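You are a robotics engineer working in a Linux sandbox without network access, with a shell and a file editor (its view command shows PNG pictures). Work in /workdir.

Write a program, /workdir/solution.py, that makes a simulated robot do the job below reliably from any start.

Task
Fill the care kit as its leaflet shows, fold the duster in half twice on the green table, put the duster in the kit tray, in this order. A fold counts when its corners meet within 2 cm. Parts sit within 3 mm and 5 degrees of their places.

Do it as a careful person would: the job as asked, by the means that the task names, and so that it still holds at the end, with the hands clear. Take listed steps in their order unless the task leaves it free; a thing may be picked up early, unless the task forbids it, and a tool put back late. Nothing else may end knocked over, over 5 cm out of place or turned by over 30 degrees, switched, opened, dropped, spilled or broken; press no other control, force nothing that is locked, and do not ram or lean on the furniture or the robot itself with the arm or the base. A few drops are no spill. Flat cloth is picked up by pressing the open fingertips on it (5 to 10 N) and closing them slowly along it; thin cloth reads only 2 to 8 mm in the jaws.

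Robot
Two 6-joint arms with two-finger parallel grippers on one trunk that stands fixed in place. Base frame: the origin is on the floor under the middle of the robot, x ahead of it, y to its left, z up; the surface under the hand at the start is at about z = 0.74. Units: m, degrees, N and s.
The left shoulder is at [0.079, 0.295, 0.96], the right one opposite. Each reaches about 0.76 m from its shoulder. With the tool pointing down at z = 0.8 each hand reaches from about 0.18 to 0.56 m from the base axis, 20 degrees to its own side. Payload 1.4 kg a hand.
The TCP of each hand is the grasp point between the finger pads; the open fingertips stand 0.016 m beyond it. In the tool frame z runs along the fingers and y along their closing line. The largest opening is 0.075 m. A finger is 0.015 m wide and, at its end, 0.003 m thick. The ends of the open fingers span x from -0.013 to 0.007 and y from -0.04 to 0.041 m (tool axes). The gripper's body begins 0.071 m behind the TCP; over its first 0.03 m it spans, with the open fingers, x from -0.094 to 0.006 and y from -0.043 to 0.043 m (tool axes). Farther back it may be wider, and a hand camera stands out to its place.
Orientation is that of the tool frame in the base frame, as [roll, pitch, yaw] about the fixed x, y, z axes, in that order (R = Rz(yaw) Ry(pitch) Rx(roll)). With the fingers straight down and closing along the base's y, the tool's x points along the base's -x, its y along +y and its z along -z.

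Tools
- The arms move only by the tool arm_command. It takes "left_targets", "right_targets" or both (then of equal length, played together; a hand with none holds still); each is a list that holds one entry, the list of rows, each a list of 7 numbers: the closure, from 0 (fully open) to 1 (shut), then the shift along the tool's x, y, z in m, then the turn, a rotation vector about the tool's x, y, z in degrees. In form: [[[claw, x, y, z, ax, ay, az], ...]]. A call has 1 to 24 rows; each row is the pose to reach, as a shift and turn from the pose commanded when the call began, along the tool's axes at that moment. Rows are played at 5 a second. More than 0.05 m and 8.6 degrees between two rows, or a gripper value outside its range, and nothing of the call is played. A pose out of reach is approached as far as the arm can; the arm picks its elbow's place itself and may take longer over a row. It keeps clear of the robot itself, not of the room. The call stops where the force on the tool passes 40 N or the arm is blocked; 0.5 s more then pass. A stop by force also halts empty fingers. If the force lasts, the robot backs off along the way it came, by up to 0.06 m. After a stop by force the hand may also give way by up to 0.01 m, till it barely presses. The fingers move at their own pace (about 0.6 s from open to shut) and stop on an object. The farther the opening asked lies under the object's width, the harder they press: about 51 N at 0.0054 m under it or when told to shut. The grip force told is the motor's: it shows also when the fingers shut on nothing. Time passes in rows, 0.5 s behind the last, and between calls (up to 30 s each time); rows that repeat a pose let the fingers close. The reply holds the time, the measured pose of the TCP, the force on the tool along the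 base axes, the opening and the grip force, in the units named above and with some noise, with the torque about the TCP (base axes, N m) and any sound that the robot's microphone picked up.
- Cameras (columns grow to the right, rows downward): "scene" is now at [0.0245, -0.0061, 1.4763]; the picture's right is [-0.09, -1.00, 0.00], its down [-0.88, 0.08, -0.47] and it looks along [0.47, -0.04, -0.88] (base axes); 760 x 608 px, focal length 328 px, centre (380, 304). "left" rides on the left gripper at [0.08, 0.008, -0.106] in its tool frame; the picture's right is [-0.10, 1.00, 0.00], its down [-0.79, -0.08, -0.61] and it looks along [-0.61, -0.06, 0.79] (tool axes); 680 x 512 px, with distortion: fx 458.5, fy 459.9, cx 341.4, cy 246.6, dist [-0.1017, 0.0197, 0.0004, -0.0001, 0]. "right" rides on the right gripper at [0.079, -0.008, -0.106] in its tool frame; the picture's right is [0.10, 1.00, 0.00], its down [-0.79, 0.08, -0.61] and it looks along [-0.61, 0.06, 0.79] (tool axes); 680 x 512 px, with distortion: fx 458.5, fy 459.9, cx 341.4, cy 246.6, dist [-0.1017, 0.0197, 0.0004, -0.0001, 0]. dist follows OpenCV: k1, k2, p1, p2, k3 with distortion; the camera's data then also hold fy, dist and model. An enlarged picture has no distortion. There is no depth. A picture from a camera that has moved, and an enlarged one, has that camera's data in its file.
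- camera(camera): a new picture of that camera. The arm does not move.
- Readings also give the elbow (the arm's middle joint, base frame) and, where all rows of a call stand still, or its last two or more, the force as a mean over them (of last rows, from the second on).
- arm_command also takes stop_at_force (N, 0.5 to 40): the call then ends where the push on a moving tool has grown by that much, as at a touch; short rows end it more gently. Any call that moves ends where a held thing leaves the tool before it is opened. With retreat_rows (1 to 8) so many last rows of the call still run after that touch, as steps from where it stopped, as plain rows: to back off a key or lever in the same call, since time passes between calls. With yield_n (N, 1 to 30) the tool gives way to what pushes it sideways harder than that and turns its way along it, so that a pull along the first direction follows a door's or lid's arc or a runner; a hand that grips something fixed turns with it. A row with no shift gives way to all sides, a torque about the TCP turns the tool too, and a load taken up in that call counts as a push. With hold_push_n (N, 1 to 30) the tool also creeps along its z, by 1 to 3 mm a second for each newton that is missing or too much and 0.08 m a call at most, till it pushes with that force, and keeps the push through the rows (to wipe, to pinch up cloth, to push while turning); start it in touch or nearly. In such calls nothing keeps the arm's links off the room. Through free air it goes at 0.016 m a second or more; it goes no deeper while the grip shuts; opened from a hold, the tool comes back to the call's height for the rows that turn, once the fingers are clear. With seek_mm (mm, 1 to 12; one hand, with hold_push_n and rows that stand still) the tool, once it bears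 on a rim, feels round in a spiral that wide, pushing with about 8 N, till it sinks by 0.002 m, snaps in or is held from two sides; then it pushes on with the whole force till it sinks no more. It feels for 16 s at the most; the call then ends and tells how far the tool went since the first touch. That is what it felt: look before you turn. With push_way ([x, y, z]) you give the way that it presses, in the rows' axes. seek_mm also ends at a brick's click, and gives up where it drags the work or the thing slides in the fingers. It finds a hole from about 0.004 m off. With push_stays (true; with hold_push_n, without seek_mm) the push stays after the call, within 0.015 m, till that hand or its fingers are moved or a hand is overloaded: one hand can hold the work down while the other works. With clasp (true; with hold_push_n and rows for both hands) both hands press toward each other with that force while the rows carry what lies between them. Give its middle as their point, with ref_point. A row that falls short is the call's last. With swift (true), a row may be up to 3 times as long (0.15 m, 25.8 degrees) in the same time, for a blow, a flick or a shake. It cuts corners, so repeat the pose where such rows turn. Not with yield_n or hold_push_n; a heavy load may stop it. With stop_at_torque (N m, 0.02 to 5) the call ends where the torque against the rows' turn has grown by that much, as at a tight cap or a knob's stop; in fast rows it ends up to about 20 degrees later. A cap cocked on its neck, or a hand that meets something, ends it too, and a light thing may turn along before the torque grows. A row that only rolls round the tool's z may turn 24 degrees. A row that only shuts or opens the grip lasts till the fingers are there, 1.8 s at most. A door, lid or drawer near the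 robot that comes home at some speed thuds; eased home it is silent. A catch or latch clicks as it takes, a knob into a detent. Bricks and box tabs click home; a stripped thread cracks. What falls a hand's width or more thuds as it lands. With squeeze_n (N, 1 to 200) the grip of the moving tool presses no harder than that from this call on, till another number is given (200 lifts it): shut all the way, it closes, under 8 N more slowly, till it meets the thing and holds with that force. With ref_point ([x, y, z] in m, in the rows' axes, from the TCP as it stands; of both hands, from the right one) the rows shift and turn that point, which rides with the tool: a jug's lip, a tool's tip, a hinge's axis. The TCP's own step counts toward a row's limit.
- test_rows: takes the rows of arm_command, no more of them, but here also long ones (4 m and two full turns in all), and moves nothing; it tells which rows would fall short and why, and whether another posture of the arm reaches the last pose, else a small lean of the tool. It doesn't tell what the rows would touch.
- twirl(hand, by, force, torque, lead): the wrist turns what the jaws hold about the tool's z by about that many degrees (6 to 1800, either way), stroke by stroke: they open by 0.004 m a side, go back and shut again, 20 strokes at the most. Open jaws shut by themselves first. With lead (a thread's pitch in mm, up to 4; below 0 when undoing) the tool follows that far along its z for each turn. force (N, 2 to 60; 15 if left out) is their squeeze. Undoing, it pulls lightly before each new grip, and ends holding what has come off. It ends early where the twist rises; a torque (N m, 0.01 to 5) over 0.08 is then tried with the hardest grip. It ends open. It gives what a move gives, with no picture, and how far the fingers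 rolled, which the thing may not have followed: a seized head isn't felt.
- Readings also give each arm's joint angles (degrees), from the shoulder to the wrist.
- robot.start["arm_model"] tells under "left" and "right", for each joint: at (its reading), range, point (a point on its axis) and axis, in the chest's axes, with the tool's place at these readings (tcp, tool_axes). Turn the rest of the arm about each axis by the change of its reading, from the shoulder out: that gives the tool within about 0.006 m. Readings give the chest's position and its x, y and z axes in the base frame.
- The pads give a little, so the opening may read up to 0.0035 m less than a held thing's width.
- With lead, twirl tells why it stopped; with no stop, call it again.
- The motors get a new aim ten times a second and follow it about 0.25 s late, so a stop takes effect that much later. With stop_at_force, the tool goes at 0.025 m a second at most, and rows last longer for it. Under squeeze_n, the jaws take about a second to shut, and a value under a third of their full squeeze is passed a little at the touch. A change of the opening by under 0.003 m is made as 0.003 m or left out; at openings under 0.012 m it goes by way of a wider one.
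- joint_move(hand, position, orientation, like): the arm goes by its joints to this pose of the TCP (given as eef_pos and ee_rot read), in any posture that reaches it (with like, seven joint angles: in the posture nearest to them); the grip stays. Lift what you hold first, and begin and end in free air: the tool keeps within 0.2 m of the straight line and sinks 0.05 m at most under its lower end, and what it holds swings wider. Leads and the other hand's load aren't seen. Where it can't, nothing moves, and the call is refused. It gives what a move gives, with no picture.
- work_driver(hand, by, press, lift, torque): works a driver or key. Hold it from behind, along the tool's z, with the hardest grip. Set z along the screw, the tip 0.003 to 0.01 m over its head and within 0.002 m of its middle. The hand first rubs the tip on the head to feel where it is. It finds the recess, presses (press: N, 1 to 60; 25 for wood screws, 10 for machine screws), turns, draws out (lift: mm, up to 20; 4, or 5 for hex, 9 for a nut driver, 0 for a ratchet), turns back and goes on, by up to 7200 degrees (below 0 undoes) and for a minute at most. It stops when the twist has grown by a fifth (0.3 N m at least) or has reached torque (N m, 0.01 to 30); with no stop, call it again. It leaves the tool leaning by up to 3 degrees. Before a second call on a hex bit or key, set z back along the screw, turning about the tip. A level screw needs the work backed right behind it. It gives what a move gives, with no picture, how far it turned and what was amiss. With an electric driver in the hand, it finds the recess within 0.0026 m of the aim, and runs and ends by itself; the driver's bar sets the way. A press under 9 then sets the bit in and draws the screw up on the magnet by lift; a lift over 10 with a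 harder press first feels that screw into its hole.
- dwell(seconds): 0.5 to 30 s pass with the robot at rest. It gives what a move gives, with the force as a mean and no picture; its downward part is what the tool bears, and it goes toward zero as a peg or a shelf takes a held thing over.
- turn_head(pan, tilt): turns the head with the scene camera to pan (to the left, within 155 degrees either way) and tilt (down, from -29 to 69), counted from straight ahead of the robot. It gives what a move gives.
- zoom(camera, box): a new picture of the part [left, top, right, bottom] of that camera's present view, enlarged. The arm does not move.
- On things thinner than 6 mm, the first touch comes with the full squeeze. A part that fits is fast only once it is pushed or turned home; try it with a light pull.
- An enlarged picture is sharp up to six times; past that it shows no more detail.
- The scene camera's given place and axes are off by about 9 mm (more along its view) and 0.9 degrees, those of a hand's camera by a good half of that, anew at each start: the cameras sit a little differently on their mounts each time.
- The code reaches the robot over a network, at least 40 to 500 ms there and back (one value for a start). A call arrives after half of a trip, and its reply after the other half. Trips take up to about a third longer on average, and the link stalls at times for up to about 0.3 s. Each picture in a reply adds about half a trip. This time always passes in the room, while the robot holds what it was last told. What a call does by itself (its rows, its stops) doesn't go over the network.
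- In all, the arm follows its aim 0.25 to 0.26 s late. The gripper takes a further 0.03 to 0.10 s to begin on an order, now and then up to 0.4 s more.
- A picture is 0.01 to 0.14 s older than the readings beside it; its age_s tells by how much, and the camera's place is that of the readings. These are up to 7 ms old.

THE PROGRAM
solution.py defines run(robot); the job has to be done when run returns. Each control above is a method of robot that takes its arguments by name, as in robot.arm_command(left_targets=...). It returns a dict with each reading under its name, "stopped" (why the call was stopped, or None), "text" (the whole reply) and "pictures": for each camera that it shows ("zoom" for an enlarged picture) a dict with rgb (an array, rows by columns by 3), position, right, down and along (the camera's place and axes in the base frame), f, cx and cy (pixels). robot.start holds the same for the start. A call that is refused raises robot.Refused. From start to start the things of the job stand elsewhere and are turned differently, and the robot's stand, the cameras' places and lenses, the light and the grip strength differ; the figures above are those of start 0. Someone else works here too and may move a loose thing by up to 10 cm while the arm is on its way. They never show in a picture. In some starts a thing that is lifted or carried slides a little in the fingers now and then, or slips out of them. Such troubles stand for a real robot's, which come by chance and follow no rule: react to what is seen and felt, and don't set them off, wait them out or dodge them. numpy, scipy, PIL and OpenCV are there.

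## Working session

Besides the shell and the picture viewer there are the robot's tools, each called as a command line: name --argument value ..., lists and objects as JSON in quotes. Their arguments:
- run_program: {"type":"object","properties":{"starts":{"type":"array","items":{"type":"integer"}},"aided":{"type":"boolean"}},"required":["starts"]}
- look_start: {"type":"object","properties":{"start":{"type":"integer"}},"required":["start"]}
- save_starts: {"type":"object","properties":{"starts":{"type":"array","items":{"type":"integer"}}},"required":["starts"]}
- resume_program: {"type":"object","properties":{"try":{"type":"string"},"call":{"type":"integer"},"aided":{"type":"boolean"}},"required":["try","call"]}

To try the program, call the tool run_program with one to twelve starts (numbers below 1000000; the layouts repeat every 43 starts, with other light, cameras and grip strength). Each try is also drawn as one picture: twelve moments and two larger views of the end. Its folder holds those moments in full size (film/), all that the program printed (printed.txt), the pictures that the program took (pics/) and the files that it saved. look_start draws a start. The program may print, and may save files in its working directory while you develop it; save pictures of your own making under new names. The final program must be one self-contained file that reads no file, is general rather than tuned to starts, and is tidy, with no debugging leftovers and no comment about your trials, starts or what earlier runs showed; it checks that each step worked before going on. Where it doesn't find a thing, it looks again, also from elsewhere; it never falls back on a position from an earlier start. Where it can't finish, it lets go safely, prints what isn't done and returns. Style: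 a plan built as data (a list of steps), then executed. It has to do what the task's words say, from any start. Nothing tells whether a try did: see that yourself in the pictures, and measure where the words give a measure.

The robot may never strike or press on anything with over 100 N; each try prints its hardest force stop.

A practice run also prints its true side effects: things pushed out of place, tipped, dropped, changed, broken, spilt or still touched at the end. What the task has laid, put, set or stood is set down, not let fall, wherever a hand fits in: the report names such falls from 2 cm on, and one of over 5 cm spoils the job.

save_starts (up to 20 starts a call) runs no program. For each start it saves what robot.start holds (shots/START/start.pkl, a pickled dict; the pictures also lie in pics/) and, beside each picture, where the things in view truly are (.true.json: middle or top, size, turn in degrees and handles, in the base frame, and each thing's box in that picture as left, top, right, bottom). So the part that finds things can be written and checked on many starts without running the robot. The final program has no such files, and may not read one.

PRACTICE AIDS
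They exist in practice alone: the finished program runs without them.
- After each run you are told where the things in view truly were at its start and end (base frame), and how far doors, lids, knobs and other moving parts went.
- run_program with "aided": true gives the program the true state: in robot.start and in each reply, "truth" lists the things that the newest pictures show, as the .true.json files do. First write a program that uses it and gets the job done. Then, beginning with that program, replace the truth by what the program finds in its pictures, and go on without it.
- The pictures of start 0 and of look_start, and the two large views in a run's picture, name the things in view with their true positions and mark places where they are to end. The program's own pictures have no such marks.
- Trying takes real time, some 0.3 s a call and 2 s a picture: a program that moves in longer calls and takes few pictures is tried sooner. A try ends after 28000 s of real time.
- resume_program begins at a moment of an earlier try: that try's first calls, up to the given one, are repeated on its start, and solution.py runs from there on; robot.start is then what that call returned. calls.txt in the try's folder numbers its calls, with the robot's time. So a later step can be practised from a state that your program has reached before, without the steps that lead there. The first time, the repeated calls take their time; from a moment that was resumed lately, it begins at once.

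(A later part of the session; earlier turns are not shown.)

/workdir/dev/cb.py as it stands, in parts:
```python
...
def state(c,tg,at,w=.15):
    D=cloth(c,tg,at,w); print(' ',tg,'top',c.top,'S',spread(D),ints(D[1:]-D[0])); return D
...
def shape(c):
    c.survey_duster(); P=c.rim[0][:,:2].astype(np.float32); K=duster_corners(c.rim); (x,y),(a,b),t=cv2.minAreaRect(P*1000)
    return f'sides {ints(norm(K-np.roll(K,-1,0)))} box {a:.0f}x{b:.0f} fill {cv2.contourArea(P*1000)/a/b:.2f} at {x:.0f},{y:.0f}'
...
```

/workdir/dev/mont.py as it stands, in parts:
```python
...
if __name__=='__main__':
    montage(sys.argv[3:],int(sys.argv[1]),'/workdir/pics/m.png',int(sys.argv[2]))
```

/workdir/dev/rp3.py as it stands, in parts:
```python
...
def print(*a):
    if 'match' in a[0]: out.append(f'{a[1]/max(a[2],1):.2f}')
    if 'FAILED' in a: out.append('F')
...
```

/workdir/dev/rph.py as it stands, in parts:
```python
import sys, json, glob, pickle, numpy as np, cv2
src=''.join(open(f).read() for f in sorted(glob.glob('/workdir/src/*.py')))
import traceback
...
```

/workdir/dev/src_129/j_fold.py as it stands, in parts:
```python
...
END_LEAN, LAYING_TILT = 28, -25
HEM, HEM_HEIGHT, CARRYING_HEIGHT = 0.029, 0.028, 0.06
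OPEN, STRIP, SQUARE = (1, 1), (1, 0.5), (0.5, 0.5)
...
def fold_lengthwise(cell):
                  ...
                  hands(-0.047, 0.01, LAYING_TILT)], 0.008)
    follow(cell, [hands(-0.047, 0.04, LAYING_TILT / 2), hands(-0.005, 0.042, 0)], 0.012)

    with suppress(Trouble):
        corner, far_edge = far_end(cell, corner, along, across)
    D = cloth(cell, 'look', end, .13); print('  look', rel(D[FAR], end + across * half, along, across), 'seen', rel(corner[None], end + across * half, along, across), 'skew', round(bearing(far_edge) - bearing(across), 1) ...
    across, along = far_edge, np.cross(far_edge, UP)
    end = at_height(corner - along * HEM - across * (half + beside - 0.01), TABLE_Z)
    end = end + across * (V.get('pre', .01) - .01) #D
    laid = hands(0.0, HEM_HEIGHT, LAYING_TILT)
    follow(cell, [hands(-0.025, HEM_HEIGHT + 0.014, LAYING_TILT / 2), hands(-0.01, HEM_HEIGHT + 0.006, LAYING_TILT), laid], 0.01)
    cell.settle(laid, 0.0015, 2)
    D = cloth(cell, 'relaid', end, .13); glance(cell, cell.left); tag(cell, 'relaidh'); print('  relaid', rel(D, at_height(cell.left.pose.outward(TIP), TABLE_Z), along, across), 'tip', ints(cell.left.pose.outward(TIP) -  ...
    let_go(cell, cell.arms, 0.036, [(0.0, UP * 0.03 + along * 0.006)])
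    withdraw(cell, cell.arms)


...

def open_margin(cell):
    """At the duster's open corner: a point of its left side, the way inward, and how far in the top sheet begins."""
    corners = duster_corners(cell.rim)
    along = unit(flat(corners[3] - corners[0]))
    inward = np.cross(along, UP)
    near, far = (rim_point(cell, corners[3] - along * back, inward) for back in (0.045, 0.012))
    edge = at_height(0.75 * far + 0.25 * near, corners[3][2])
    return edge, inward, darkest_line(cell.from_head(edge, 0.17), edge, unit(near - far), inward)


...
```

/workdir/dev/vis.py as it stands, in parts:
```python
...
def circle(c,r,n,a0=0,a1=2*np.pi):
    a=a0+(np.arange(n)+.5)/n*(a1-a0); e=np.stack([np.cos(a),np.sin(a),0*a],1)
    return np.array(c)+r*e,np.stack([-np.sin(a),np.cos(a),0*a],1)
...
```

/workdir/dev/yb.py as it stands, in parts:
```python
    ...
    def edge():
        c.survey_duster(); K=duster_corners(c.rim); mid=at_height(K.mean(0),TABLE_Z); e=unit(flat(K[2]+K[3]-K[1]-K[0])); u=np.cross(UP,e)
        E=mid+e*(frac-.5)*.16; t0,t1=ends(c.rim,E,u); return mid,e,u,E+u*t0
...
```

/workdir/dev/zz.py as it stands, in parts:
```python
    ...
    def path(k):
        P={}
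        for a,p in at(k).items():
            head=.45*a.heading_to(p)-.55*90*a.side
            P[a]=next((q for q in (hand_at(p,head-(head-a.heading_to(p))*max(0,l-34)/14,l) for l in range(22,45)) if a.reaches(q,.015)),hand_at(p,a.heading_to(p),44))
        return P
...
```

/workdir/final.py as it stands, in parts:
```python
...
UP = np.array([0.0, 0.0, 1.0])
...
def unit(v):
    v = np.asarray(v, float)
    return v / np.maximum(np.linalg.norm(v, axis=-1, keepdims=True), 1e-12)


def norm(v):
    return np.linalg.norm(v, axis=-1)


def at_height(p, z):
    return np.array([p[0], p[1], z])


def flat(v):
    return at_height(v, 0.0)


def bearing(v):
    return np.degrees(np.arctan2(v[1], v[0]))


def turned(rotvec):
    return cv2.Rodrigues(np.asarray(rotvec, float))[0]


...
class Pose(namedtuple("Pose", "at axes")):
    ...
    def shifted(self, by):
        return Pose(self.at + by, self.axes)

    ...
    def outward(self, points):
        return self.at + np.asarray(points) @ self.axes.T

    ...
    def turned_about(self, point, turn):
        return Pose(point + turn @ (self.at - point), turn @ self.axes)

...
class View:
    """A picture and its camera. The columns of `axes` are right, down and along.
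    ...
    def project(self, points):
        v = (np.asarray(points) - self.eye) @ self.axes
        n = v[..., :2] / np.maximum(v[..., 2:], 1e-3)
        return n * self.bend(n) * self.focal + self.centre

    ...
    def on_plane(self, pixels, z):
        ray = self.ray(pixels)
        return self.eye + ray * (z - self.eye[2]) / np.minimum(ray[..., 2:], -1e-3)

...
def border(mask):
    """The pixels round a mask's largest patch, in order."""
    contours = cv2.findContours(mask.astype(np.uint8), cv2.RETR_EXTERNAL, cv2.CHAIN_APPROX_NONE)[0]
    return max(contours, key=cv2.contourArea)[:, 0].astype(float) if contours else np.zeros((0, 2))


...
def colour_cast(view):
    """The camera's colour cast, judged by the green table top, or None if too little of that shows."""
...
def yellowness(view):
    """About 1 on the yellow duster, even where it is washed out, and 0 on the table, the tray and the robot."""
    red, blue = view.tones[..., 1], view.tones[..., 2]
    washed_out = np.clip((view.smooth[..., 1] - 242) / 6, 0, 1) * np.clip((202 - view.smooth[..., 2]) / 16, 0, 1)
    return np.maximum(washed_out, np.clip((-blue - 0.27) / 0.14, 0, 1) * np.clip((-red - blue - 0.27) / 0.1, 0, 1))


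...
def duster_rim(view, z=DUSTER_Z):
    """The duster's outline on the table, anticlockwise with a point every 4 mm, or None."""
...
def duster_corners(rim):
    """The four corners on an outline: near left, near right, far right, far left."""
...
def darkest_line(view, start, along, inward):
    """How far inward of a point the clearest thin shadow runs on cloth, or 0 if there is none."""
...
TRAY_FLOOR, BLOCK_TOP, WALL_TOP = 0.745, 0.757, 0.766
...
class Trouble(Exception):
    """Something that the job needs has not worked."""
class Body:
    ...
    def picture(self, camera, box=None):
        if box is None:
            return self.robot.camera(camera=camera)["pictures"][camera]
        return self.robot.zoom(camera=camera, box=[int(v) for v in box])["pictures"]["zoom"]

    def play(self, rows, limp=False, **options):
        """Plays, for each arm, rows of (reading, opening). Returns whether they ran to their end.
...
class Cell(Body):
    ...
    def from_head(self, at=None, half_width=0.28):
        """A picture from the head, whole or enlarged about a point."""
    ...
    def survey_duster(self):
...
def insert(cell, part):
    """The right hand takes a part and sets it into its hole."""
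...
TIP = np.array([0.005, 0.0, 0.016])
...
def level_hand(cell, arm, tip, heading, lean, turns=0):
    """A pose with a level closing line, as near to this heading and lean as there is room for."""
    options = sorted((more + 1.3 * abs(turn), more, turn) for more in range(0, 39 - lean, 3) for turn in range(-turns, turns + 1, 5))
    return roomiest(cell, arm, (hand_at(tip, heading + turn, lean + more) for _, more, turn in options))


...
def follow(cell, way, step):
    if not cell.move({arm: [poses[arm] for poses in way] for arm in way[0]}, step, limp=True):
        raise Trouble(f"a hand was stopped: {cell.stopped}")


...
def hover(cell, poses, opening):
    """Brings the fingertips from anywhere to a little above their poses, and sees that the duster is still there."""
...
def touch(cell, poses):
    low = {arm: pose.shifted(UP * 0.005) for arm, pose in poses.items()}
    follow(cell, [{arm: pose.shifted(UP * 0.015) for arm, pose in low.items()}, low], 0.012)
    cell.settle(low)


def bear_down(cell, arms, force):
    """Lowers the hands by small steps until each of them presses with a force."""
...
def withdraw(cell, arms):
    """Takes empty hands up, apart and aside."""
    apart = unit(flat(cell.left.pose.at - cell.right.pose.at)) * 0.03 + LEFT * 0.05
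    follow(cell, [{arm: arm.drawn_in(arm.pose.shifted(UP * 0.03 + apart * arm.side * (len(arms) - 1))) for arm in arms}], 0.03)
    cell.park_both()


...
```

```bash
cd /workdir && for d in runs/{109,112,113,114,115,116,117,118,119,120,121,122,123,124,126,127}_start*; do [ -f $d/log.txt ] && echo "$(basename $d) $(grep -h '^V ' $d/log.txt | cut -c3-60) $(grep -hE '^  (FOLD2|nipped|across|TRAY|even[0-9])' $d/log.txt | sed -E 's/ top [0-9]+//; s/^ +//' | tr '\n' ' ')"; done | cut -c1-330
```

```text
109_start0  FOLD2 S 9.1 [[2,-4,-6],[7,-3,-5],[2,-7,-2]] nipped S 10.7 [[5,3,-6],[9,3,-5],[4,-1,-2]] across S 7.3 [[-2,5,-5],[3,3,-5],[-1,-1,-3]] TRAY S 7.3 [[-2,5,-5],[3,3,-5],[-1,-1,-3]] 
109_start10  FOLD2 S 9.7 [[4,-5,-4],[7,-6,-3],[5,-7,-1]] nipped S 14.9 [[-3,14,-4],[0,12,-4],[0,4,-2]] across S 26.1 [[-12,23,-3],[-8,19,-3],[-5,4,-1]] TRAY S 24.2 [[-11,21,-5],[-7,18,-5],[-4,3,-3]] 
109_start14  FOLD2 S 13.5 [[6,3,-5],[11,3,-4],[5,-9,-3]] nipped S 20.0 [[9,14,-3],[14,14,-3],[8,0,-1]] across S 18.4 [[2,18,-3],[6,16,-3],[-1,3,-1]] TRAY S 15.3 [[4,12,-5],[8,10,-5],[2,-3,-3]] 
109_start22  FOLD2 S 11.0 [[4,-1,-9],[7,-1,-8],[7,-6,-6]] nipped S 13.6 [[6,7,-7],[10,7,-6],[8,0,-4]] across S 9.7 [[3,6,-7],[6,3,-7],[2,-3,-4]] TRAY S 12.4 [[4,7,-9],[7,5,-9],[4,-2,-6]] 
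109_start28  FOLD2 S 10.0 [[4,-6,-3],[6,-7,-3],[6,-8,1]] nipped S 10.2 [[8,1,-3],[9,0,-3],[10,-2,0]] across S 7.8 [[-2,5,-4],[0,3,-4],[2,-1,-1]] TRAY S 8.6 [[-1,6,-3],[2,3,-3],[3,-1,0]] 
109_start9  FOLD2 S 11.4 [[4,0,-3],[8,-1,-3],[8,-8,-1]] nipped S 10.5 [[1,7,-2],[4,5,-2],[6,-2,0]] across S 14.0 [[-7,12,-2],[-2,10,-2],[-1,3,0]] TRAY S 15.1 [[-7,13,-3],[-3,10,-3],[-1,2,-1]] 
112_start102  FOLD2 S 14.8 [[1,-13,-7],[4,-7,-7],[6,-8,-5]] nipped S 10.3 [[4,-7,-5],[6,-1,-4],[9,-4,-3]] across S 8.6 [[-4,-3,-7],[-3,2,-7],[-1,-1,-5]] TRAY S 8.1 [[-4,-1,-7],[-3,4,-6],[0,1,-5]] 
112_start113  FOLD2 S 22.0 [[17,-12,-7],[18,-10,-6],[-1,-17,-5]] nipped S 21.0 [[17,-4,-7],[18,-3,-6],[-1,-12,-5]] across S 30.0 [[3,13,-1],[13,-5,-8],[-6,-15,-7]] TRAY S 32.3 [[5,16,-9],[16,-4,-9],[-4,-15,-7]] 
112_start128  
112_start87  FOLD2 S 10.9 [[1,-9,-6],[4,-7,-5],[6,-5,-3]] nipped S 12.4 [[7,2,-3],[10,2,-2],[12,3,-1]] across S 16.4 [[-10,12,-5],[-4,5,-5],[-2,2,-3]] TRAY S 18.5 [[-11,14,-5],[-5,7,-5],[-3,4,-2]] 
112_start91  FOLD2 S 13.3 [[0,-13,-3],[2,-13,-2],[3,-11,0]] nipped S 6.4 [[1,-5,-3],[2,-5,-2],[4,-5,0]] across S 25.0 [[-19,16,-3],[-11,4,-2],[-6,-1,-1]] TRAY S 25.8 [[-20,16,-3],[-11,4,-2],[-6,-1,-1]] 
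112_start97  FOLD2 S 9.6 [[1,-7,-3],[5,-8,-2],[5,-8,-1]] nipped S 7.7 [[4,0,-3],[7,-1,-3],[6,-4,-2]] across S 6.8 [[-5,3,-3],[-1,0,-3],[-2,-3,-2]] TRAY S 8.4 [[-5,6,-3],[-1,4,-3],[-2,0,-2]] 
113_start91  FOLD2 S 13.3 [[0,-13],[2,-13],[3,-11]] nipped  S 9.4 [[4,-6],[6,-7],[7,-5]] step [[4,7],[4,6],[4,6]] w 7.6 33 across  S 6.5 [[-5,-1],[-2,-1],[-2,-1]] step [[-3,2],[-2,2],[-3,1]] w 3.6 9 TRAY    S 5.7 [[-4,-1],[-1,-2],[-1,-2]] step [[1,0],[1,-1],[1,-1]] w 40.4 0 
114_start91  FOLD2 S 13.3 [[0,-13],[2,-13],[3,-11]] nipped  S 3.7 [[0,1],[2,0],[3,1]] step [[0,14],[0,13],[0,12]] w 7.5 39 across  S 19.7 [[-7,18],[-1,5],[-2,0]] step [[0,9],[4,-1],[2,-3]] w 6.5 32 TRAY    S 22.1 [[-9,20],[-3,7],[-3,1]] step [[-2,2],[-2,2],[-1,1]] w 39.8 0 
115_start91  FOLD2 S 13.3 [[0,-13],[2,-13],[3,-11]] nipped  S 5.8 [[-2,-4],[0,-5],[1,-4]] step [[-2,9],[-2,8],[-2,7]] w 7.6 6 across  S 17.8 [[-13,10],[-8,7],[-7,4]] step [[-5,1],[-2,-1],[-3,-1]] w 2.4 44 TRAY    S 18.2 [[-11,14],[-6,7],[-5,1]] step [[2,4],[2,0],[2,-3]] w 40.0 0 
116_start91  FOLD2 S 13.3 [[0,-13],[2,-13],[3,-11]] nipped  S 6.4 [[-4,-4],[-2,-4],[0,-3]] step [[-4,9],[-4,9],[-3,8]] w 8.4 8 across  S 9.2 [[-5,-3],[0,-7],[0,-9]] step [[-1,1],[2,-4],[1,-4]] w 2.5 41 TRAY    S 9.7 [[-5,-1],[1,-5],[1,-8]] step [[0,2],[1,2],[1,1]] w 40.2 0 
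117_start91  FOLD2 S 13.3 [[0,-13],[2,-13],[3,-11]] nipped  S 9.7 [[4,-6],[6,-7],[7,-5]] step [[4,7],[4,6],[4,6]] w 8.7 11 across  S 34.2 [[-23,25],[-14,12],[-9,5]] step [[-18,21],[-10,10],[-8,7]] w 2.9 44 TRAY    S 31.9 [[-24,21],[-14,8],[-9,2]] step [[-1,-4],[0,-4],[0,-3]] w 39.9 0 
118_start0 {'off': 0.125} FOLD2 S 13.6 [[7,-11,-3],[10,-9,-2],[5,-7,1]] nipped S 9.9 [[5,-6,-4],[8,-5,-3],[2,-5,-1]] across S 20.3 [[4,6,-3],[6,-7,0],[-2,-13,1]] TRAY S 21.7 [[4,8,-3],[8,-5,-3],[0,-13,1]] 
118_start10 {'off': 0.11} FOLD2 S 11.0 [[6,-7,-3],[9,-6,-2],[5,-5,-2]] nipped S 7.5 [[-2,3,-4],[3,4,-3],[2,-3,-2]] across S 18.1 [[1,8,-3],[8,-5,-3],[2,-10,-1]] TRAY S 18.1 [[0,9,-3],[8,-3,-3],[2,-9,-2]] 
118_start14 {'off': 0.11} FOLD2 S 14.9 [[0,4,-7],[5,3,-7],[7,-9,-5]] nipped S 19.8 [[-6,13,-6],[-1,12,-6],[2,-5,-4]] across S 28.2 [[-1,14,-5],[3,11,-5],[2,-14,-4]] TRAY S 29.4 [[-1,15,-4],[3,12,-4],[3,-14,-1]] 
118_start22 {'off': 0.125} FOLD2 S 8.6 [[1,-7,-4],[4,-7,-3],[3,-5,-2]] nipped S 25.0 [[-13,21,-4],[-10,20,-3],[-11,20,-2]] across S 7.9 [[-3,2,-7],[0,0,-6],[-2,-2,-5]] TRAY S 5.9 [[-5,1,-3],[-2,0,-2],[-3,-2,-1]] 
118_start28 {'off': 0.11} FOLD2 S 17.8 [[9,-10,-8],[13,-10,-7],[9,-6,-4]] nipped S 11.4 [[5,-5,-6],[9,-5,-5],[4,-4,-2]] across S 14.8 [[5,-11,-5],[9,-11,-4],[4,-12,-1]] TRAY S 13.7 [[4,-9,-6],[9,-9,-5],[4,-11,-2]] 
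118_start9 {'off': 0.125} FOLD2 S 8.8 [[4,-4,-3],[8,-3,-2],[6,-4,-1]] nipped S 21.0 [[-13,16,-4],[-9,16,-3],[-10,13,-2]] across S 11.4 [[-1,7,-9],[1,4,-2],[0,-2,-2]] TRAY S 8.5 [[-2,7,-3],[3,4,-3],[0,-1,-1]] 
119_start91  FOLD2 S 13.3 [[0,-13],[2,-13],[3,-11]] nipped  S 4.1 [[-2,-2],[0,-2],[1,-1]] step [[-2,11],[-2,11],[-2,10]] w 4.3 17 across  S 8.1 [[-7,0],[-4,0],[-2,-1]] step [[-3,2],[-2,2],[-1,0]] w 4.0 14 
120_start91  FOLD2 S 13.3 [[0,-13],[2,-13],[3,-11]] nipped  S 3.7 [[0,-1],[2,-1],[3,0]] step [[0,12],[0,12],[0,11]] w 3.2 60 across  S 7.3 [[-6,-1],[-4,-1],[-3,-3]] step [[-1,0],[0,0],[-1,-2]] w 3.0 60 
121_start91  FOLD2 S 13.3 [[0,-13],[2,-13],[3,-11]] nipped  S 3.7 [[-1,-2],[1,-2],[2,-1]] step [[-1,11],[-1,11],[-1,10]] w 1.9 46 across  S 14.0 [[-14,1],[-12,0],[-10,-3]] step [[-9,2],[-9,2],[-8,1]] w 1.9 46 
122_start0 {} FOLD2 S 12.4 [[4,-6,-5],[8,-8,-5],[6,-7,-3]] nipped S 10.9 [[7,-2,-3],[10,-3,-3],[9,-4,-1]] across S 13.8 [[-3,10,9],[-1,7,3],[-1,3,2]] TRAY S 19.6 [[-4,19,-3],[0,10,-3],[1,4,-1]] 
122_start10 {} FOLD2 S 14.6 [[8,-10,-3],[12,-8,-2],[7,-4,-2]] nipped S 12.7 [[8,-6,-2],[12,-4,-1],[7,1,-1]] across S 5.9 [[-1,5,-3],[4,3,-3],[1,3,-2]] TRAY S 6.9 [[-2,5,-4],[4,4,-4],[1,3,-2]] 
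122_start14 {} FOLD2 S 10.2 [[2,-5,-5],[8,-5,-4],[5,-7,-3]] nipped S 15.1 [[-7,12,-6],[-2,12,-5],[-4,7,-4]] across S 24.4 [[-12,21,3],[-5,18,3],[-7,9,4]] TRAY S 20.3 [[-11,16,-6],[-4,14,-6],[-5,4,-4]] 
122_start22 {} FOLD2 S 9.4 [[3,-7,-3],[6,-7,-2],[5,-4,-2]] nipped S 9.5 [[6,-3,-2],[9,-3,-1],[7,0,-1]] across S 4.7 [[-1,4,-2],[2,3,-3],[1,1,-2]] TRAY S 7.9 [[-2,7,-3],[2,3,-3],[1,1,-1]] 
122_start28 {} FOLD2 S 42.6 [[19,-38,-3],[3,-15,-3],[14,-11,3]] nipped S 34.1 [[18,-29,0],[3,-7,0],[14,-3,6]] across S 25.6 [[2,-19,-17],[-4,-3,-17],[10,-6,-10]] TRAY S 35.2 [[12,-33,-2],[5,-15,-2],[17,-13,2]] 
122_start9 {} FOLD2 S 6.7 [[1,-1,-3],[5,-1,-2],[3,-6,0]] nipped S 6.2 [[0,4,-3],[4,4,-2],[3,-1,-1]] across S 16.9 [[-5,6,-15],[-1,5,-12],[-3,1,-3]] TRAY S 10.6 [[-4,9,-4],[1,7,-4],[-1,0,-2]] 
123_start0 {'off': 0.1, 'stack': {'force': 16}} FOLD2 S 14.4 [[8,-11,-3],[11,-9,-2],[9,-7,-2]] nipped S 8.3 [[-1,5,-3],[1,6,-2],[-1,8,-2]] across S 9.3 [[-1,9,-2],[3,6,-2],[-1,3,-1]] TRAY S 9.5 [[0,9,-3],[3,7,-3],[0,4,-2]] 
123_start10 {'off': 0.1, 'stack': {'force': 16}} FOLD2 S 15.0 [[8,-10,-2],[12,-9,-1],[8,-4,1]] nipped S 11.7 [[-4,9,-3],[0,10,-2],[-4,11,-1]] across S 28.7 [[-4,28,-5],[2,21,-4],[-2,8,-3]] TRAY S 27.5 [[-4,27,-3],[1,22,-3],[-2,9,-1]] 
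123_start14 {'off': 0.1, 'stack': {'force': 16}} FOLD2 S 9.5 [[2,-3,-4],[7,-5,-4],[1,-6,-2]] nipped S 11.2 [[-4,10,-3],[2,9,-3],[-5,6,-1]] across S 11.4 [[-2,10,-5],[3,7,-5],[-4,3,-4]] TRAY S 16.0 [[-4,15,-4],[1,13,-4],[-6,7,-3]] 
123_start22 {'off': 0.1, 'stack': {'force': 10}} FOLD2 S 11.6 [[4,-9,-3],[7,-9,-2],[5,-6,-1]] nipped S 8.3 [[1,7,-3],[3,6,-3],[1,8,-2]] across S 4.7 [[-2,3,-3],[1,2,-3],[-2,0,-1]] TRAY S 12.4 [[-5,11,-3],[-2,10,-3],[-5,8,-1]] 
123_start28 {'off': 0.1, 'stack': {'force': 10}} FOLD2 S 11.8 [[3,-11,-3],[5,-10,-2],[4,-8,-1]] nipped S 11.7 [[-6,8,-6],[-4,9,-5],[-6,8,-4]] across S 6.6 [[-3,5,-3],[-1,5,-2],[-4,1,-1]] TRAY S 7.5 [[-2,6,-4],[0,6,-3],[-3,2,-1]] 
123_start9 {'off': 0.1, 'stack': {'force': 10}} FOLD2 S 12.4 [[4,-7,-3],[9,-8,-3],[6,-5,2]] nipped S 11.0 [[-1,9,-3],[4,9,-3],[1,11,0]] across S 12.2 [[-2,9,-8],[3,7,-8],[-3,6,-6]] TRAY S 14.9 [[-4,13,-6],[1,11,-6],[-4,9,-4]] 
124_start0 {'off': 0.1, 'stack': {'advance': 0.3, 'rise': 0.004}} FOLD2 S 13.0 [[5,-10,-6],[8,-9,-5],[6,-6,-4]] nipped S 7.5 [[-1,2,-6],[2,3,-5],[-2,6,-4]] across S 17.2 [[-4,16,-5],[0,12,-4],[-4,9,-3]] TRAY S 9.8 [[0,9,-4],[4,5,-4],[0,1,-2]] 
124_start10 {'off': 0.1, 'stack': {'advance': 0.3, 'rise': 0.004}} FOLD2 S 16.3 [[8,-13,-2],[11,-12,-1],[5,-5,0]] nipped S 13.2 [[-2,5,-6],[1,7,-5],[-6,11,-4]] across S 7.3 [[2,2,-3],[5,2,-2],[-2,0,-1]] TRAY S 6.4 [[1,5,-3],[3,5,-2],[-3,3,-1]] 
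124_start14 {'off': 0.1, 'stack': {'advance': 0.3, 'rise': 0.004}} FOLD2 S 14.0 [[6,-6,-5],[11,-7,-5],[5,-6,-2]] nipped S 13.2 [[-3,10,-8],[2,9,-8],[-2,6,-6]] across S 14.2 [[-3,12,-7],[3,7,-7],[-2,2,-5]] TRAY S 17.3 [[-2,14,-10],[4,9,-10],[-1,3,-8]] 
124_start22 {'off': 0.1, 'stack': {'advance': 0.5, 'rise': 0.0045}} FOLD2 S 16.0 [[9,4,-12],[10,6,-11],[1,3,-3]] nipped S 10.0 [[7,-2,-5],[9,-1,-4],[0,-3,0]] across S 13.4 [[8,-5,-4],[10,-8,-4],[1,-3,1]] TRAY S 12.7 [[8,-4,-5],[10,-6,-5],[0,-1,0]] 
124_start28 {'off': 0.1, 'stack': {'advance': 0.5, 'rise': 0.0045}} FOLD2 S 11.8 [[3,-9,-4],[7,-9,-3],[4,-7,1]] nipped S 8.5 [[-6,1,-6],[-2,2,-5],[-5,4,-2]] across S 7.8 [[-3,6,-4],[0,7,-3],[-3,2,-1]] TRAY S 9.0 [[-4,7,-4],[0,8,-3],[-3,4,-1]] 
124_start9 {'off': 0.1, 'stack': {'advance': 0.5, 'rise': 0.0045}} FOLD2 S 10.0 [[2,-6,-4],[6,-7,-4],[4,-5,-2]] nipped S 17.5 [[-10,13,-6],[-7,13,-6],[-8,13,-4]] across S 22.4 [[-2,22,-4],[1,21,-4],[-2,17,-2]] TRAY S 24.8 [[-2,23,-9],[2,22,-9],[-1,18,-7]] 
126_start0 {'pre': 0.003, 'ok': 0.009, 'force': 4} FOLD2 S 10.8 [[6,-4,-2],[9,-4,-1],[9,-6,0]] nipped S 13.3 [[-1,12,-3],[2,13,-2],[3,9,-2]] across S 17.1 [[-1,16,-3],[3,7,-2],[0,-1,-1]] TRAY S 18.4 [[-2,17,-3],[3,7,-3],[1,-1,-1]] even0 S 16.4 [[-3,12,-4],[2,2,-3],[0,-4,-2]] even1 S 15.7 [[0,12,-2],[6,3,-1],[4,-3,0]] 
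126_start10 {'pre': 0.003, 'ok': 0.009, 'force': 4} FOLD2 S 17.5 [[10,-9,-10],[12,-9,-9],[7,-8,-6]] nipped S 9.1 [[3,7,-4],[5,7,-3],[0,8,-1]] across S 12.0 [[0,8,-9],[5,4,-9],[-1,3,-5]] TRAY S 10.6 [[0,8,-7],[5,4,-7],[-1,3,-3]] even0 S 8.8 [[1,6,-5],[7,2,-5],[1,1,-2]] 
126_start14 {'pre': 0.003, 'ok': 0.009, 'force': 7} FOLD2 S 9.5 [[3,0,-4],[9,1,-3],[5,-7,-2]] nipped S 34.7 [[-14,31,-7],[-9,31,-6],[-13,13,-5]] nipped S 39.8 [[-14,37,-4],[-9,36,-4],[-11,11,-2]] across S 38.8 [[-7,38,-4],[0,33,-4],[-8,6,-2]] TRAY S 39.1 [[-6,38,-7],[0,33,-7],[-7,6,-5]] even0 S 29.9 [[-13,26,-7],[-2,21,-6],[-6,2
126_start22 {'pre': 0.003, 'ok': 0.009, 'force': 7} FOLD2 S 8.6 [[2,-4,-2],[5,-4,-1],[5,-7,0]] nipped S 14.6 [[-6,13,-3],[-4,13,-2],[-3,10,-1]] across S 13.0 [[-8,10,-2],[-5,8,-2],[-6,4,0]] TRAY S 14.2 [[-7,12,-3],[-4,9,-3],[-5,5,-1]] even0 S 8.4 [[-5,6,-3],[-2,4,-3],[-1,0,-1]] 
126_start28 {'pre': 0.003, 'ok': 0.009, 'force': 10} FOLD2 S 11.7 [[1,-2,-3],[4,-3,-2],[6,-10,-1]] nipped S 15.4 [[-3,15,-2],[0,15,-1],[1,7,0]] across S 11.2 [[-6,9,-3],[-2,6,-3],[-2,-1,-1]] TRAY S 19.5 [[-9,17,-3],[-5,13,-3],[-4,6,-1]] even0 S 12.4 [[-7,9,-3],[-2,5,-3],[0,-1,-1]] even1 S 12.2 [[-7,8,-2],[-1,5,-2],[1,-1,0]] 
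126_start9 {'pre': 0.003, 'ok': 0.009, 'force': 10} FOLD2 S 8.7 [[2,-2,-4],[6,-3,-4],[5,-7,-1]] nipped S 18.3 [[-8,16,-4],[-4,14,-4],[-2,5,-1]] across S 25.1 [[-6,24,-4],[-4,11,-3],[-2,2,-2]] TRAY S 26.1 [[-7,25,-3],[-5,12,-2],[-4,2,-1]] even0 S 22.4 [[-7,18,-3],[-5,5,-2],[-3,-4,-1]] even1 S 21.7 [[-8,17,-4],[-5,5,-3],[-3,-4,-2]
127_start0 {'pre': 0.002, 'ok': 0.011, 'rise': 0.002} FOLD2 S 8.9 [[5,0,-3],[8,0,-2],[8,-4,0]] nipped S 15.4 [[0,14,-3],[3,15,-2],[3,10,0]] across S 19.0 [[-1,18,-6],[1,11,-6],[-1,3,-3]] TRAY S 22.0 [[-3,21,-6],[0,14,-6],[-1,6,-3]] even0 S 10.6 [[-2,7,-4],[2,0,-4],[0,-3,-1]] 
127_start10 {'pre': 0.002, 'ok': 0.011, 'rise': 0.003} FOLD2 S 15.3 [[4,-3,-3],[5,-4,-3],[-2,-15,2]] nipped S 19.7 [[-8,18,-1],[-7,17,-1],[-14,6,3]] across S 13.9 [[-8,11,-3],[-6,10,-3],[-13,0,1]] TRAY S 18.6 [[-7,17,-3],[-6,15,-3],[-12,3,1]] even0 S 13.9 [[-7,10,-6],[-5,8,-6],[-11,-3,-3]] 
127_start14 {'pre': 0.002, 'ok': 0.011, 'rise': 0.003} FOLD2 S 13.0 [[3,4,-4],[10,4,-3],[5,-8,-2]] nipped S 37.8 [[-14,35,-3],[-7,35,-3],[-10,21,-1]] across S 246.6 [[-145,198,-5],[-140,203,-5],[-6,38,1]] TRAY S 249.6 [[-139,207,11],[-135,206,10],[-9,41,0]] 
127_start22 {'pre': 0.002, 'ok': 0.011, 'rise': 0.0045} FOLD2 S 26.9 [[-6,10,-13],[-4,10,-12],[-5,-14,-1]] nipped S 35.2 [[-17,30,-7],[-15,30,-6],[-11,7,2]] across S 42.7 [[-4,42,-6],[-1,42,-5],[-8,13,4]] TRAY S 41.0 [[-10,39,-7],[-7,40,-6],[-9,11,3]] even0 S 30.8 [[-10,28,-8],[-7,29,-7],[-6,5,-1]] even1 S 24.4 [[-10,19,-10],[-7
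127_start28 {'pre': 0.002, 'ok': 0.011, 'rise': 0.0045} FOLD2 S 9.4 [[1,-1,-2],[4,-2,-2],[5,-8,0]] nipped S 18.1 [[-6,17,-2],[-4,15,-2],[-3,9,0]] across S 36.9 [[-7,36,4],[-5,16,-1],[-5,7,0]] TRAY S 37.4 [[-10,36,-2],[-6,13,-2],[-5,5,0]] even0 S 30.0 [[-13,27,-2],[-8,6,-1],[-7,-1,-1]] even1 S 27.9 [[-13,18,-1],[-7,-2,-1],[-6,-9,
127_start9 {'pre': 0.002, 'ok': 0.011, 'rise': 0.003} FOLD2 S 11.4 [[-2,3,-3],[1,1,-3],[3,-7,-1]] nipped S 41.6 [[-19,37,-2],[-16,37,-2],[-13,16,-1]] nipped S 74.2 [[-35,66,0],[-31,65,0],[-20,33,2]] TRAY S 76.0 [[-45,61,0],[-42,61,0],[-32,33,2]] 
```

```bash
cd /workdir && python3 - <<'EOF'
import glob,sys,cv2,json,numpy as np
sys.path.insert(0,'dev')
rows=[]
for s in (301,302,304,300,303,305):
    d=f'132_start{s}'
    fs=sorted(glob.glob(f'runs/{d}/pics/*.png'))
    r=[i for i,f in enumerate(fs) if f.endswith('_right.png')][-1]
    sc=[i for i,f in enumerate(fs) if f.endswith('_scene.png')]
    before=[i for i in sc if i<r][-1]; after=[i for i in sc if i>r]
    print(d,[f.split('/')[-1][:-4] for f in fs[before:]])
EOF
```

```text
132_start301 ['498_scene', '499_zoom', '503_zoom', '517_right', '526_zoom', '527_zoom', '528_scene', '529_zoom', '530_scene', '531_zoom', '532_zoom', '533_zoom', '537_zoom', '549_scene', '550_zoom', '551_zoom', '552_zoom', '553_zoom']
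132_start302 ['506_scene', '507_zoom', '511_zoom', '530_right', '539_zoom', '540_zoom', '541_scene', '542_zoom', '543_scene', '544_zoom', '545_zoom', '546_zoom', '550_zoom', '562_scene', '563_zoom', '564_zoom', '565_zoom', '566_zoom']
132_start304 ['508_scene', '509_zoom', '513_zoom', '528_right', '537_zoom', '538_zoom', '539_scene', '540_zoom', '541_scene', '542_zoom', '543_zoom', '544_zoom', '548_zoom', '567_scene', '568_zoom', '569_zoom', '570_zoom', '574_zoom', '593_scene', '594_zoom', '595_zoom', '596_zoom', '600_zoom', '615_scene', '616_zoom', '617_zoom', '618_zoom', '619_zoom']
132_start300 ['567_scene', '568_zoom', '572_zoom', '594_right', '603_zoom', '604_zoom', '605_scene', '606_zoom', '607_scene', '608_zoom', '609_zoom', '610_zoom', '614_zoom', '634_scene', '635_zoom', '636_zoom', '637_zoom', '638_zoom']
132_start303 ['504_scene', '505_zoom', '509_zoom', '523_right', '532_zoom', '533_zoom', '534_scene', '535_zoom', '536_scene', '537_zoom', '538_zoom', '539_zoom', '540_zoom']
132_start305 ['498_scene', '499_zoom', '503_zoom', '521_right', '530_zoom', '531_zoom', '532_scene', '533_zoom', '534_scene', '535_zoom', '536_zoom', '537_zoom', '538_zoom']
```

```bash
cd /workdir && cat dev/mont.py | head -20; cd runs; python3 ../dev/mont.py 4 420 132_start301/pics/{532,551}_zoom.png 132_start302/pics/{545,564}_zoom.png 132_start304/pics/{543,569,595,617}_zoom.png 132_start300/pics/{609,636}_zoom.png 132_start303/pics/538_zoom.png 132_start305/pics/536_zoom.png; cd ..; cat > dev/mg2.py <<'EOF'
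import cv2,numpy as np,sys
def crop(f):
    im=cv2.imread(f); h,w=im.shape[:2]; c=im[h//2-90:h//2+90,w//2-100:w//2+100]
    c=cv2.resize(c,None,fx=2,fy=2,interpolation=cv2.INTER_CUBIC); cv2.putText(c,f.split('start')[1].replace('/pics/',' ')[:-9],(3,14),0,.5,(0,0,255)); return c
ims=[crop(f) for f in sys.argv[1:]]
while len(ims)%4: ims.append(ims[0]*0)
cv2.imwrite('/workdir/pics/m.png',np.vstack([np.hstack(ims[i:i+4]) for i in range(0,len(ims),4)]))
EOF
cd runs; python3 ../dev/mg2.py 132_start301/pics/{532,551}_zoom.png 132_start302/pics/{545,564}_zoom.png 132_start304/pics/{543,569,595,617}_zoom.png 132_start300/pics/{609,636}_zoom.png 132_start303/pics/538_zoom.png 132_start305/pics/536_zoom.png
```

```text
import sys,cv2,numpy as np,glob,os
def montage(files,cols,out,w=500,flip=True):
    ims=[]
    for f in files:
        im=cv2.imread(f) if isinstance(f,str) else f
        if isinstance(f,str) and flip and ('left' in f or 'right' in f): im=im[::-1,::-1].copy()
        h=int(w*0.78); s=min(w/im.shape[1],h/im.shape[0])
        im=cv2.resize(im,None,fx=s,fy=s,interpolation=cv2.INTER_AREA)
        c=np.zeros((h,w,3),np.uint8); c[:im.shape[0],:im.shape[1]]=im[:h,:w]
        if isinstance(f,str): cv2.putText(c,os.path.basename(f)[:-4],(3,14),0,0.5,(0,0,255),1)
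        ims.append(c)
    while len(ims)%cols: ims.append(ims[0]*0)
    cv2.imwrite(out,np.vstack([np.hstack(ims[i:i+cols]) for i in range(0,len(ims),cols)]))
if __name__=='__main__':
    montage(sys.argv[3:],int(sys.argv[1]),'/workdir/pics/m.png',int(sys.argv[2]))
```

View /workdir/pics/m.png

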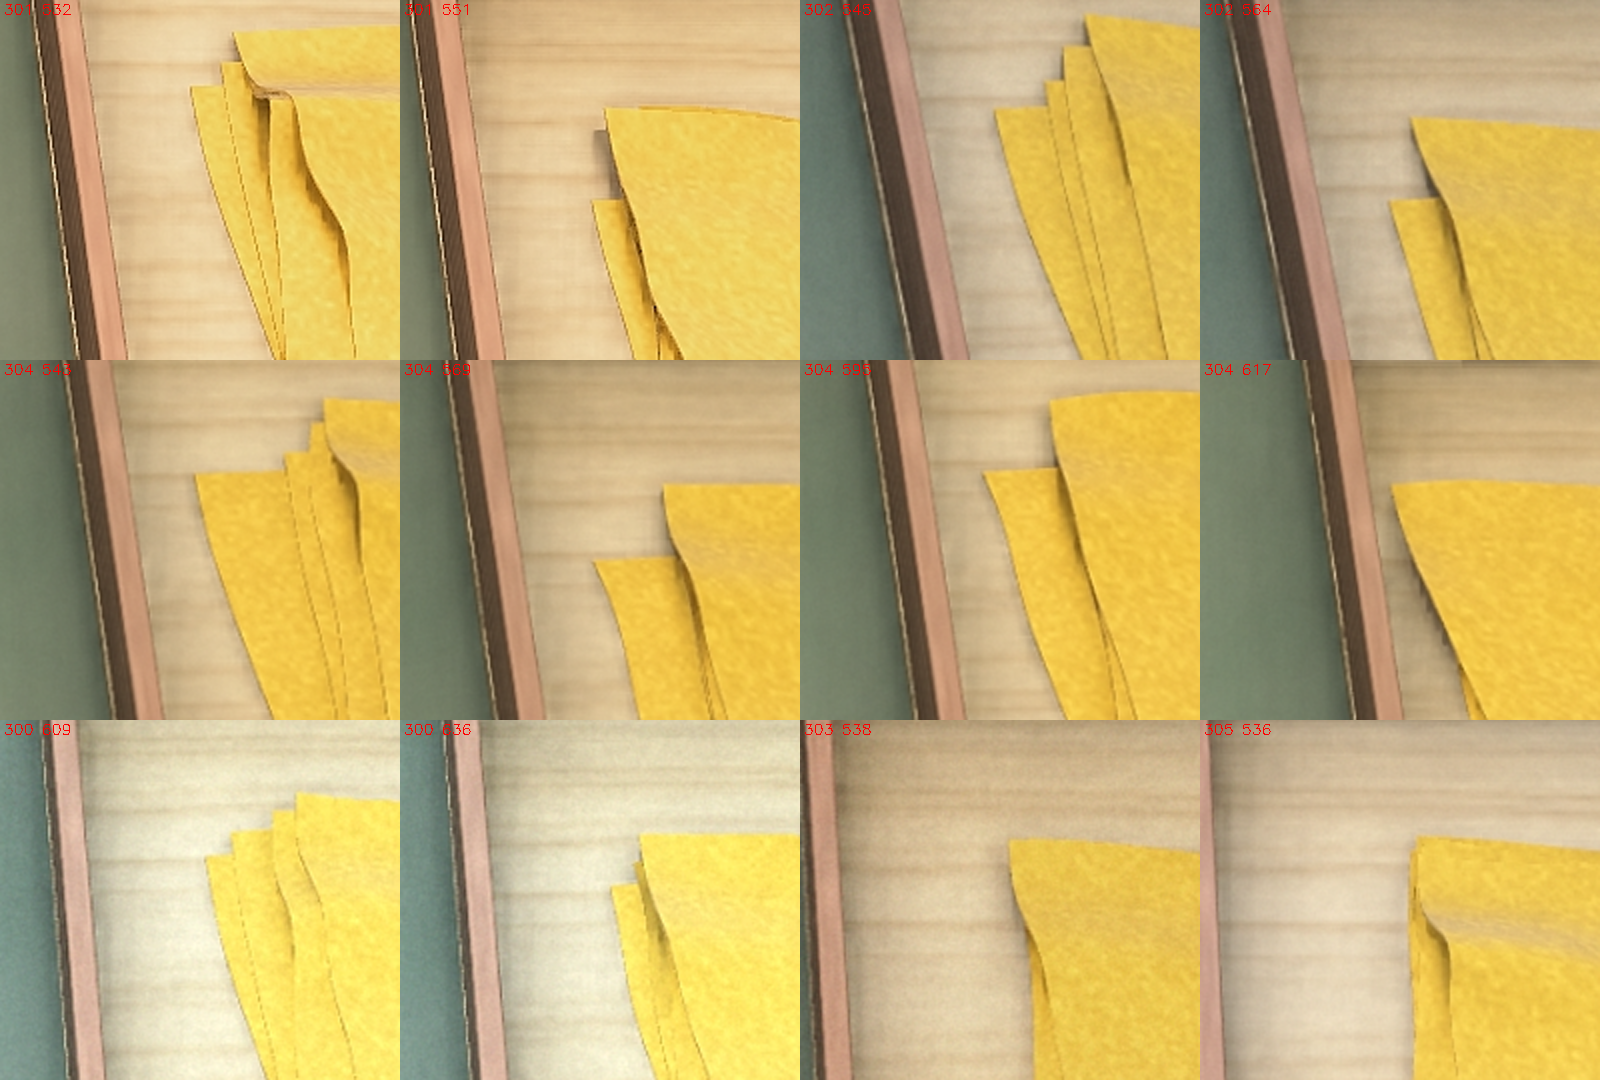

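```bash
cd /workdir && cp -r src dev/src_132 && python3 - <<'EOF'
p='src/j_fold.py'; s=open(p).read()
a=s.index('def open_margin')
s=s[:a]+'''def fanning(cell):
    """The open corners of the bottom sheet and of the top sheet, and the way inward from the duster's left side.

    Layers that have shifted show as stairs in the outline, or else by the thin shadow of the top sheet's edge.
    """
    corners = duster_corners(cell.rim)
    along = unit(flat(corners[3] - corners[0] + corners[2] - corners[1]))
    inward, view = np.cross(along, UP), cell.from_head(corners[3], 0.17)
    low, high = (view.on_plane(border(yellowness(view) > 0.5), TRAY_FLOOR + height) for height in (0.001, 0.005))
    bottom, top = low[(low @ (0.3 * along - inward)).argmax()], high[(high @ (along - 0.4 * inward)).argmax()]
    if (top - bottom) @ along < 0.004:
        top = bottom + inward * darkest_line(view, bottom - along * 0.02, along, inward)
    print('   fan', ints([(top - bottom) @ along, (top - bottom) @ inward])) #D
    return bottom, at_height(top, bottom[2]), inward


def corners_meet(cell):
    cell.survey_duster()
    bottom, top, inward = fanning(cell)
    return norm(top - bottom) < (V.get('ok', .015) if (top - bottom) @ inward > PIN_ROOM else 0.02) #D
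    return norm(top - bottom) < (0.015 if (top - bottom) @ inward > PIN_ROOM else 0.02)


def even_out(cell):
    """Pins the bottom sheet with one finger where it stands out, and draws the top sheet up to it with the other."""
    arm, (bottom, top, inward) = cell.right, fanning(cell)
    along = np.cross(UP, inward)
    ahead, aside = (top - bottom) @ along, (top - bottom) @ inward
    if aside < PIN_ROOM:
        raise Trouble("too little of the bottom sheet shows to pin it")
    back = along * max(0.012, 0.02 - ahead / 2)
    pin, drawer = bottom - back + inward * (0.005 + 0.15 * ahead), top - back + inward * 0.013
    pin = pin - along * max(0.0, (drawer - pin) @ (along - inward)) * -1 * 0 #D
    opening, line = norm(drawer - pin), unit(drawer - pin)
    stroke = min((aside - 0.003) / (line @ inward), opening - 0.011, 0.022)
    tip = at_height((pin + drawer) / 2, TRAY_FLOOR + 0.002)
    rise = 0.0025
    rise = V.get('rise', rise) #D
    pose = level_hand(cell, arm, tip, bearing(line) + 90, 4).turned_about(tip, turned(np.cross(line, UP) * rise / opening))
    hover(cell, {arm: pose}, opening)
    touch(cell, {arm: pose})
    bear_down(cell, [arm], 6)
    k = len(V.setdefault('e', [])); V['e'].append(1); cell.picture('right', (150, 100, 530, 386)); tag(cell, f'pinned{k}') #D
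    drawn = np.r_[np.linspace(0, stroke, max(2, int(stroke / 0.0032) + 1))[1:], stroke]
    cell.play({arm: [(arm.reading.shifted(-line * way * 0.6), opening - way) for way in drawn]}, limp=True)
    cell.picture('right', (150, 100, 530, 386)); tag(cell, f'drawn{k}'); state(cell, f'drawnS{k}', top + inward * .06, .17); print('   tip', ints(arm.pose.outward(TIP) - tip), mm(opening), mm(stroke), round(bearing(line) + 90), mm(arm.width), round(arm.force[2])) #D
    follow(cell, [{arm: arm.pose.shifted(UP * 0.035)}], 0.008)
    withdraw(cell, [arm])
    state(cell, f'even{k}', top + inward * .06, .17) #D
'''
s=s.replace("    pin = pin - along * max(0.0, (drawer - pin) @ (along - inward)) * -1 * 0 #D\n","")
s=s.replace("HEM, HEM_HEIGHT, CARRYING_HEIGHT = 0.029, 0.028, 0.06","HEM, HEM_HEIGHT, CARRYING_HEIGHT, PIN_ROOM = 0.029, 0.028, 0.06, 0.008")
s=s.replace("    end = end + across * (V.get('pre', .01) - .01) #D","    end = end + across * (V.get('pre', .01) - .01) - along * (V.get('hem', HEM) - HEM) #D")
open(p,'w').write(s)
EOF
cat > dev/fn.py <<'EOF'
import sys, json, glob, numpy as np, cv2, traceback
def mm(v): return (np.asarray(v)*1e3).round(1).tolist()
def ints(v): return (np.asarray(v)*1e3).round().astype(int).tolist()
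exec(''.join(open(f).read() for f in sorted(glob.glob('/workdir/src/*.py'))))
def load(f):
    d=json.load(open(f+'.json')); d['rgb']=cv2.imread(f+'.png')[...,::-1]; return d
class C: pass
ims=[]
for a in sys.argv[1:]:
    r,n=a.split(':'); fs=sorted(f[:-4] for f in glob.glob(f'/workdir/runs/{r}/pics/*.png')); i=[k for k,f in enumerate(fs) if f.endswith(n+'_zoom')][0]
    cast=colour_cast(View(load(fs[3])))
    c=C(); c.rim=duster_rim(View(load(fs[i-1]),cast)); v=View(load(fs[i]),cast); c.from_head=lambda *a:v
    b,t,inw=fanning(c); im=v.rgb.astype(np.uint8)[...,::-1].copy()
    along=np.cross(UP,inw); ahead=(t-b)@along; back=along*max(.012,.02-ahead/2); pin=b-back+inw*(.005+.15*ahead); dr=t-back+inw*.013; line=unit(dr-pin); h=np.cross(UP,line)
    for p,col in((b,(255,0,0)),(t,(0,0,255))): cv2.circle(im,tuple(v.project(p).round().astype(int)),2,col,-1)
    for p,s in((pin,-1),(dr,1)):
        q=v.project(np.array([p-h*.001,p+h*.009,p+h*.009+s*line*.0035,p-h*.001+s*line*.0035])); cv2.polylines(im,[q.round().astype(np.int32)],True,(0,0,0),1)
    H,W=im.shape[:2]; im=cv2.resize(im[H//2-80:H//2+100,W//2-100:W//2+100],None,fx=2,fy=2,interpolation=cv2.INTER_CUBIC); cv2.putText(im,a+str(ints([ahead,(t-b)@inw])),(3,14),0,.5,(0,0,255)); ims.append(im)
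while len(ims)%4: ims.append(ims[0]*0)
cv2.imwrite('/workdir/pics/m.png',np.vstack([np.hstack(ims[i:i+4]) for i in range(0,len(ims),4)]))
EOF
python3 dev/fn.py 132_start301:{532,551} 132_start302:{545,564} 132_start304:{543,569,595,617} 132_start300:{609,636} 132_start303:538 132_start305:536 2>&1 | tail -14
```

```text
   fan [12, 12]
   fan [0, 0]
   fan [23, 25]
   fan [20, 7]
   fan [16, 34]
   fan [18, 18]
   fan [16, 19]
   fan [0, 0]
   fan [15, 22]
   fan [11, 8]
   fan [0, 0]
   fan [0, 0]
```

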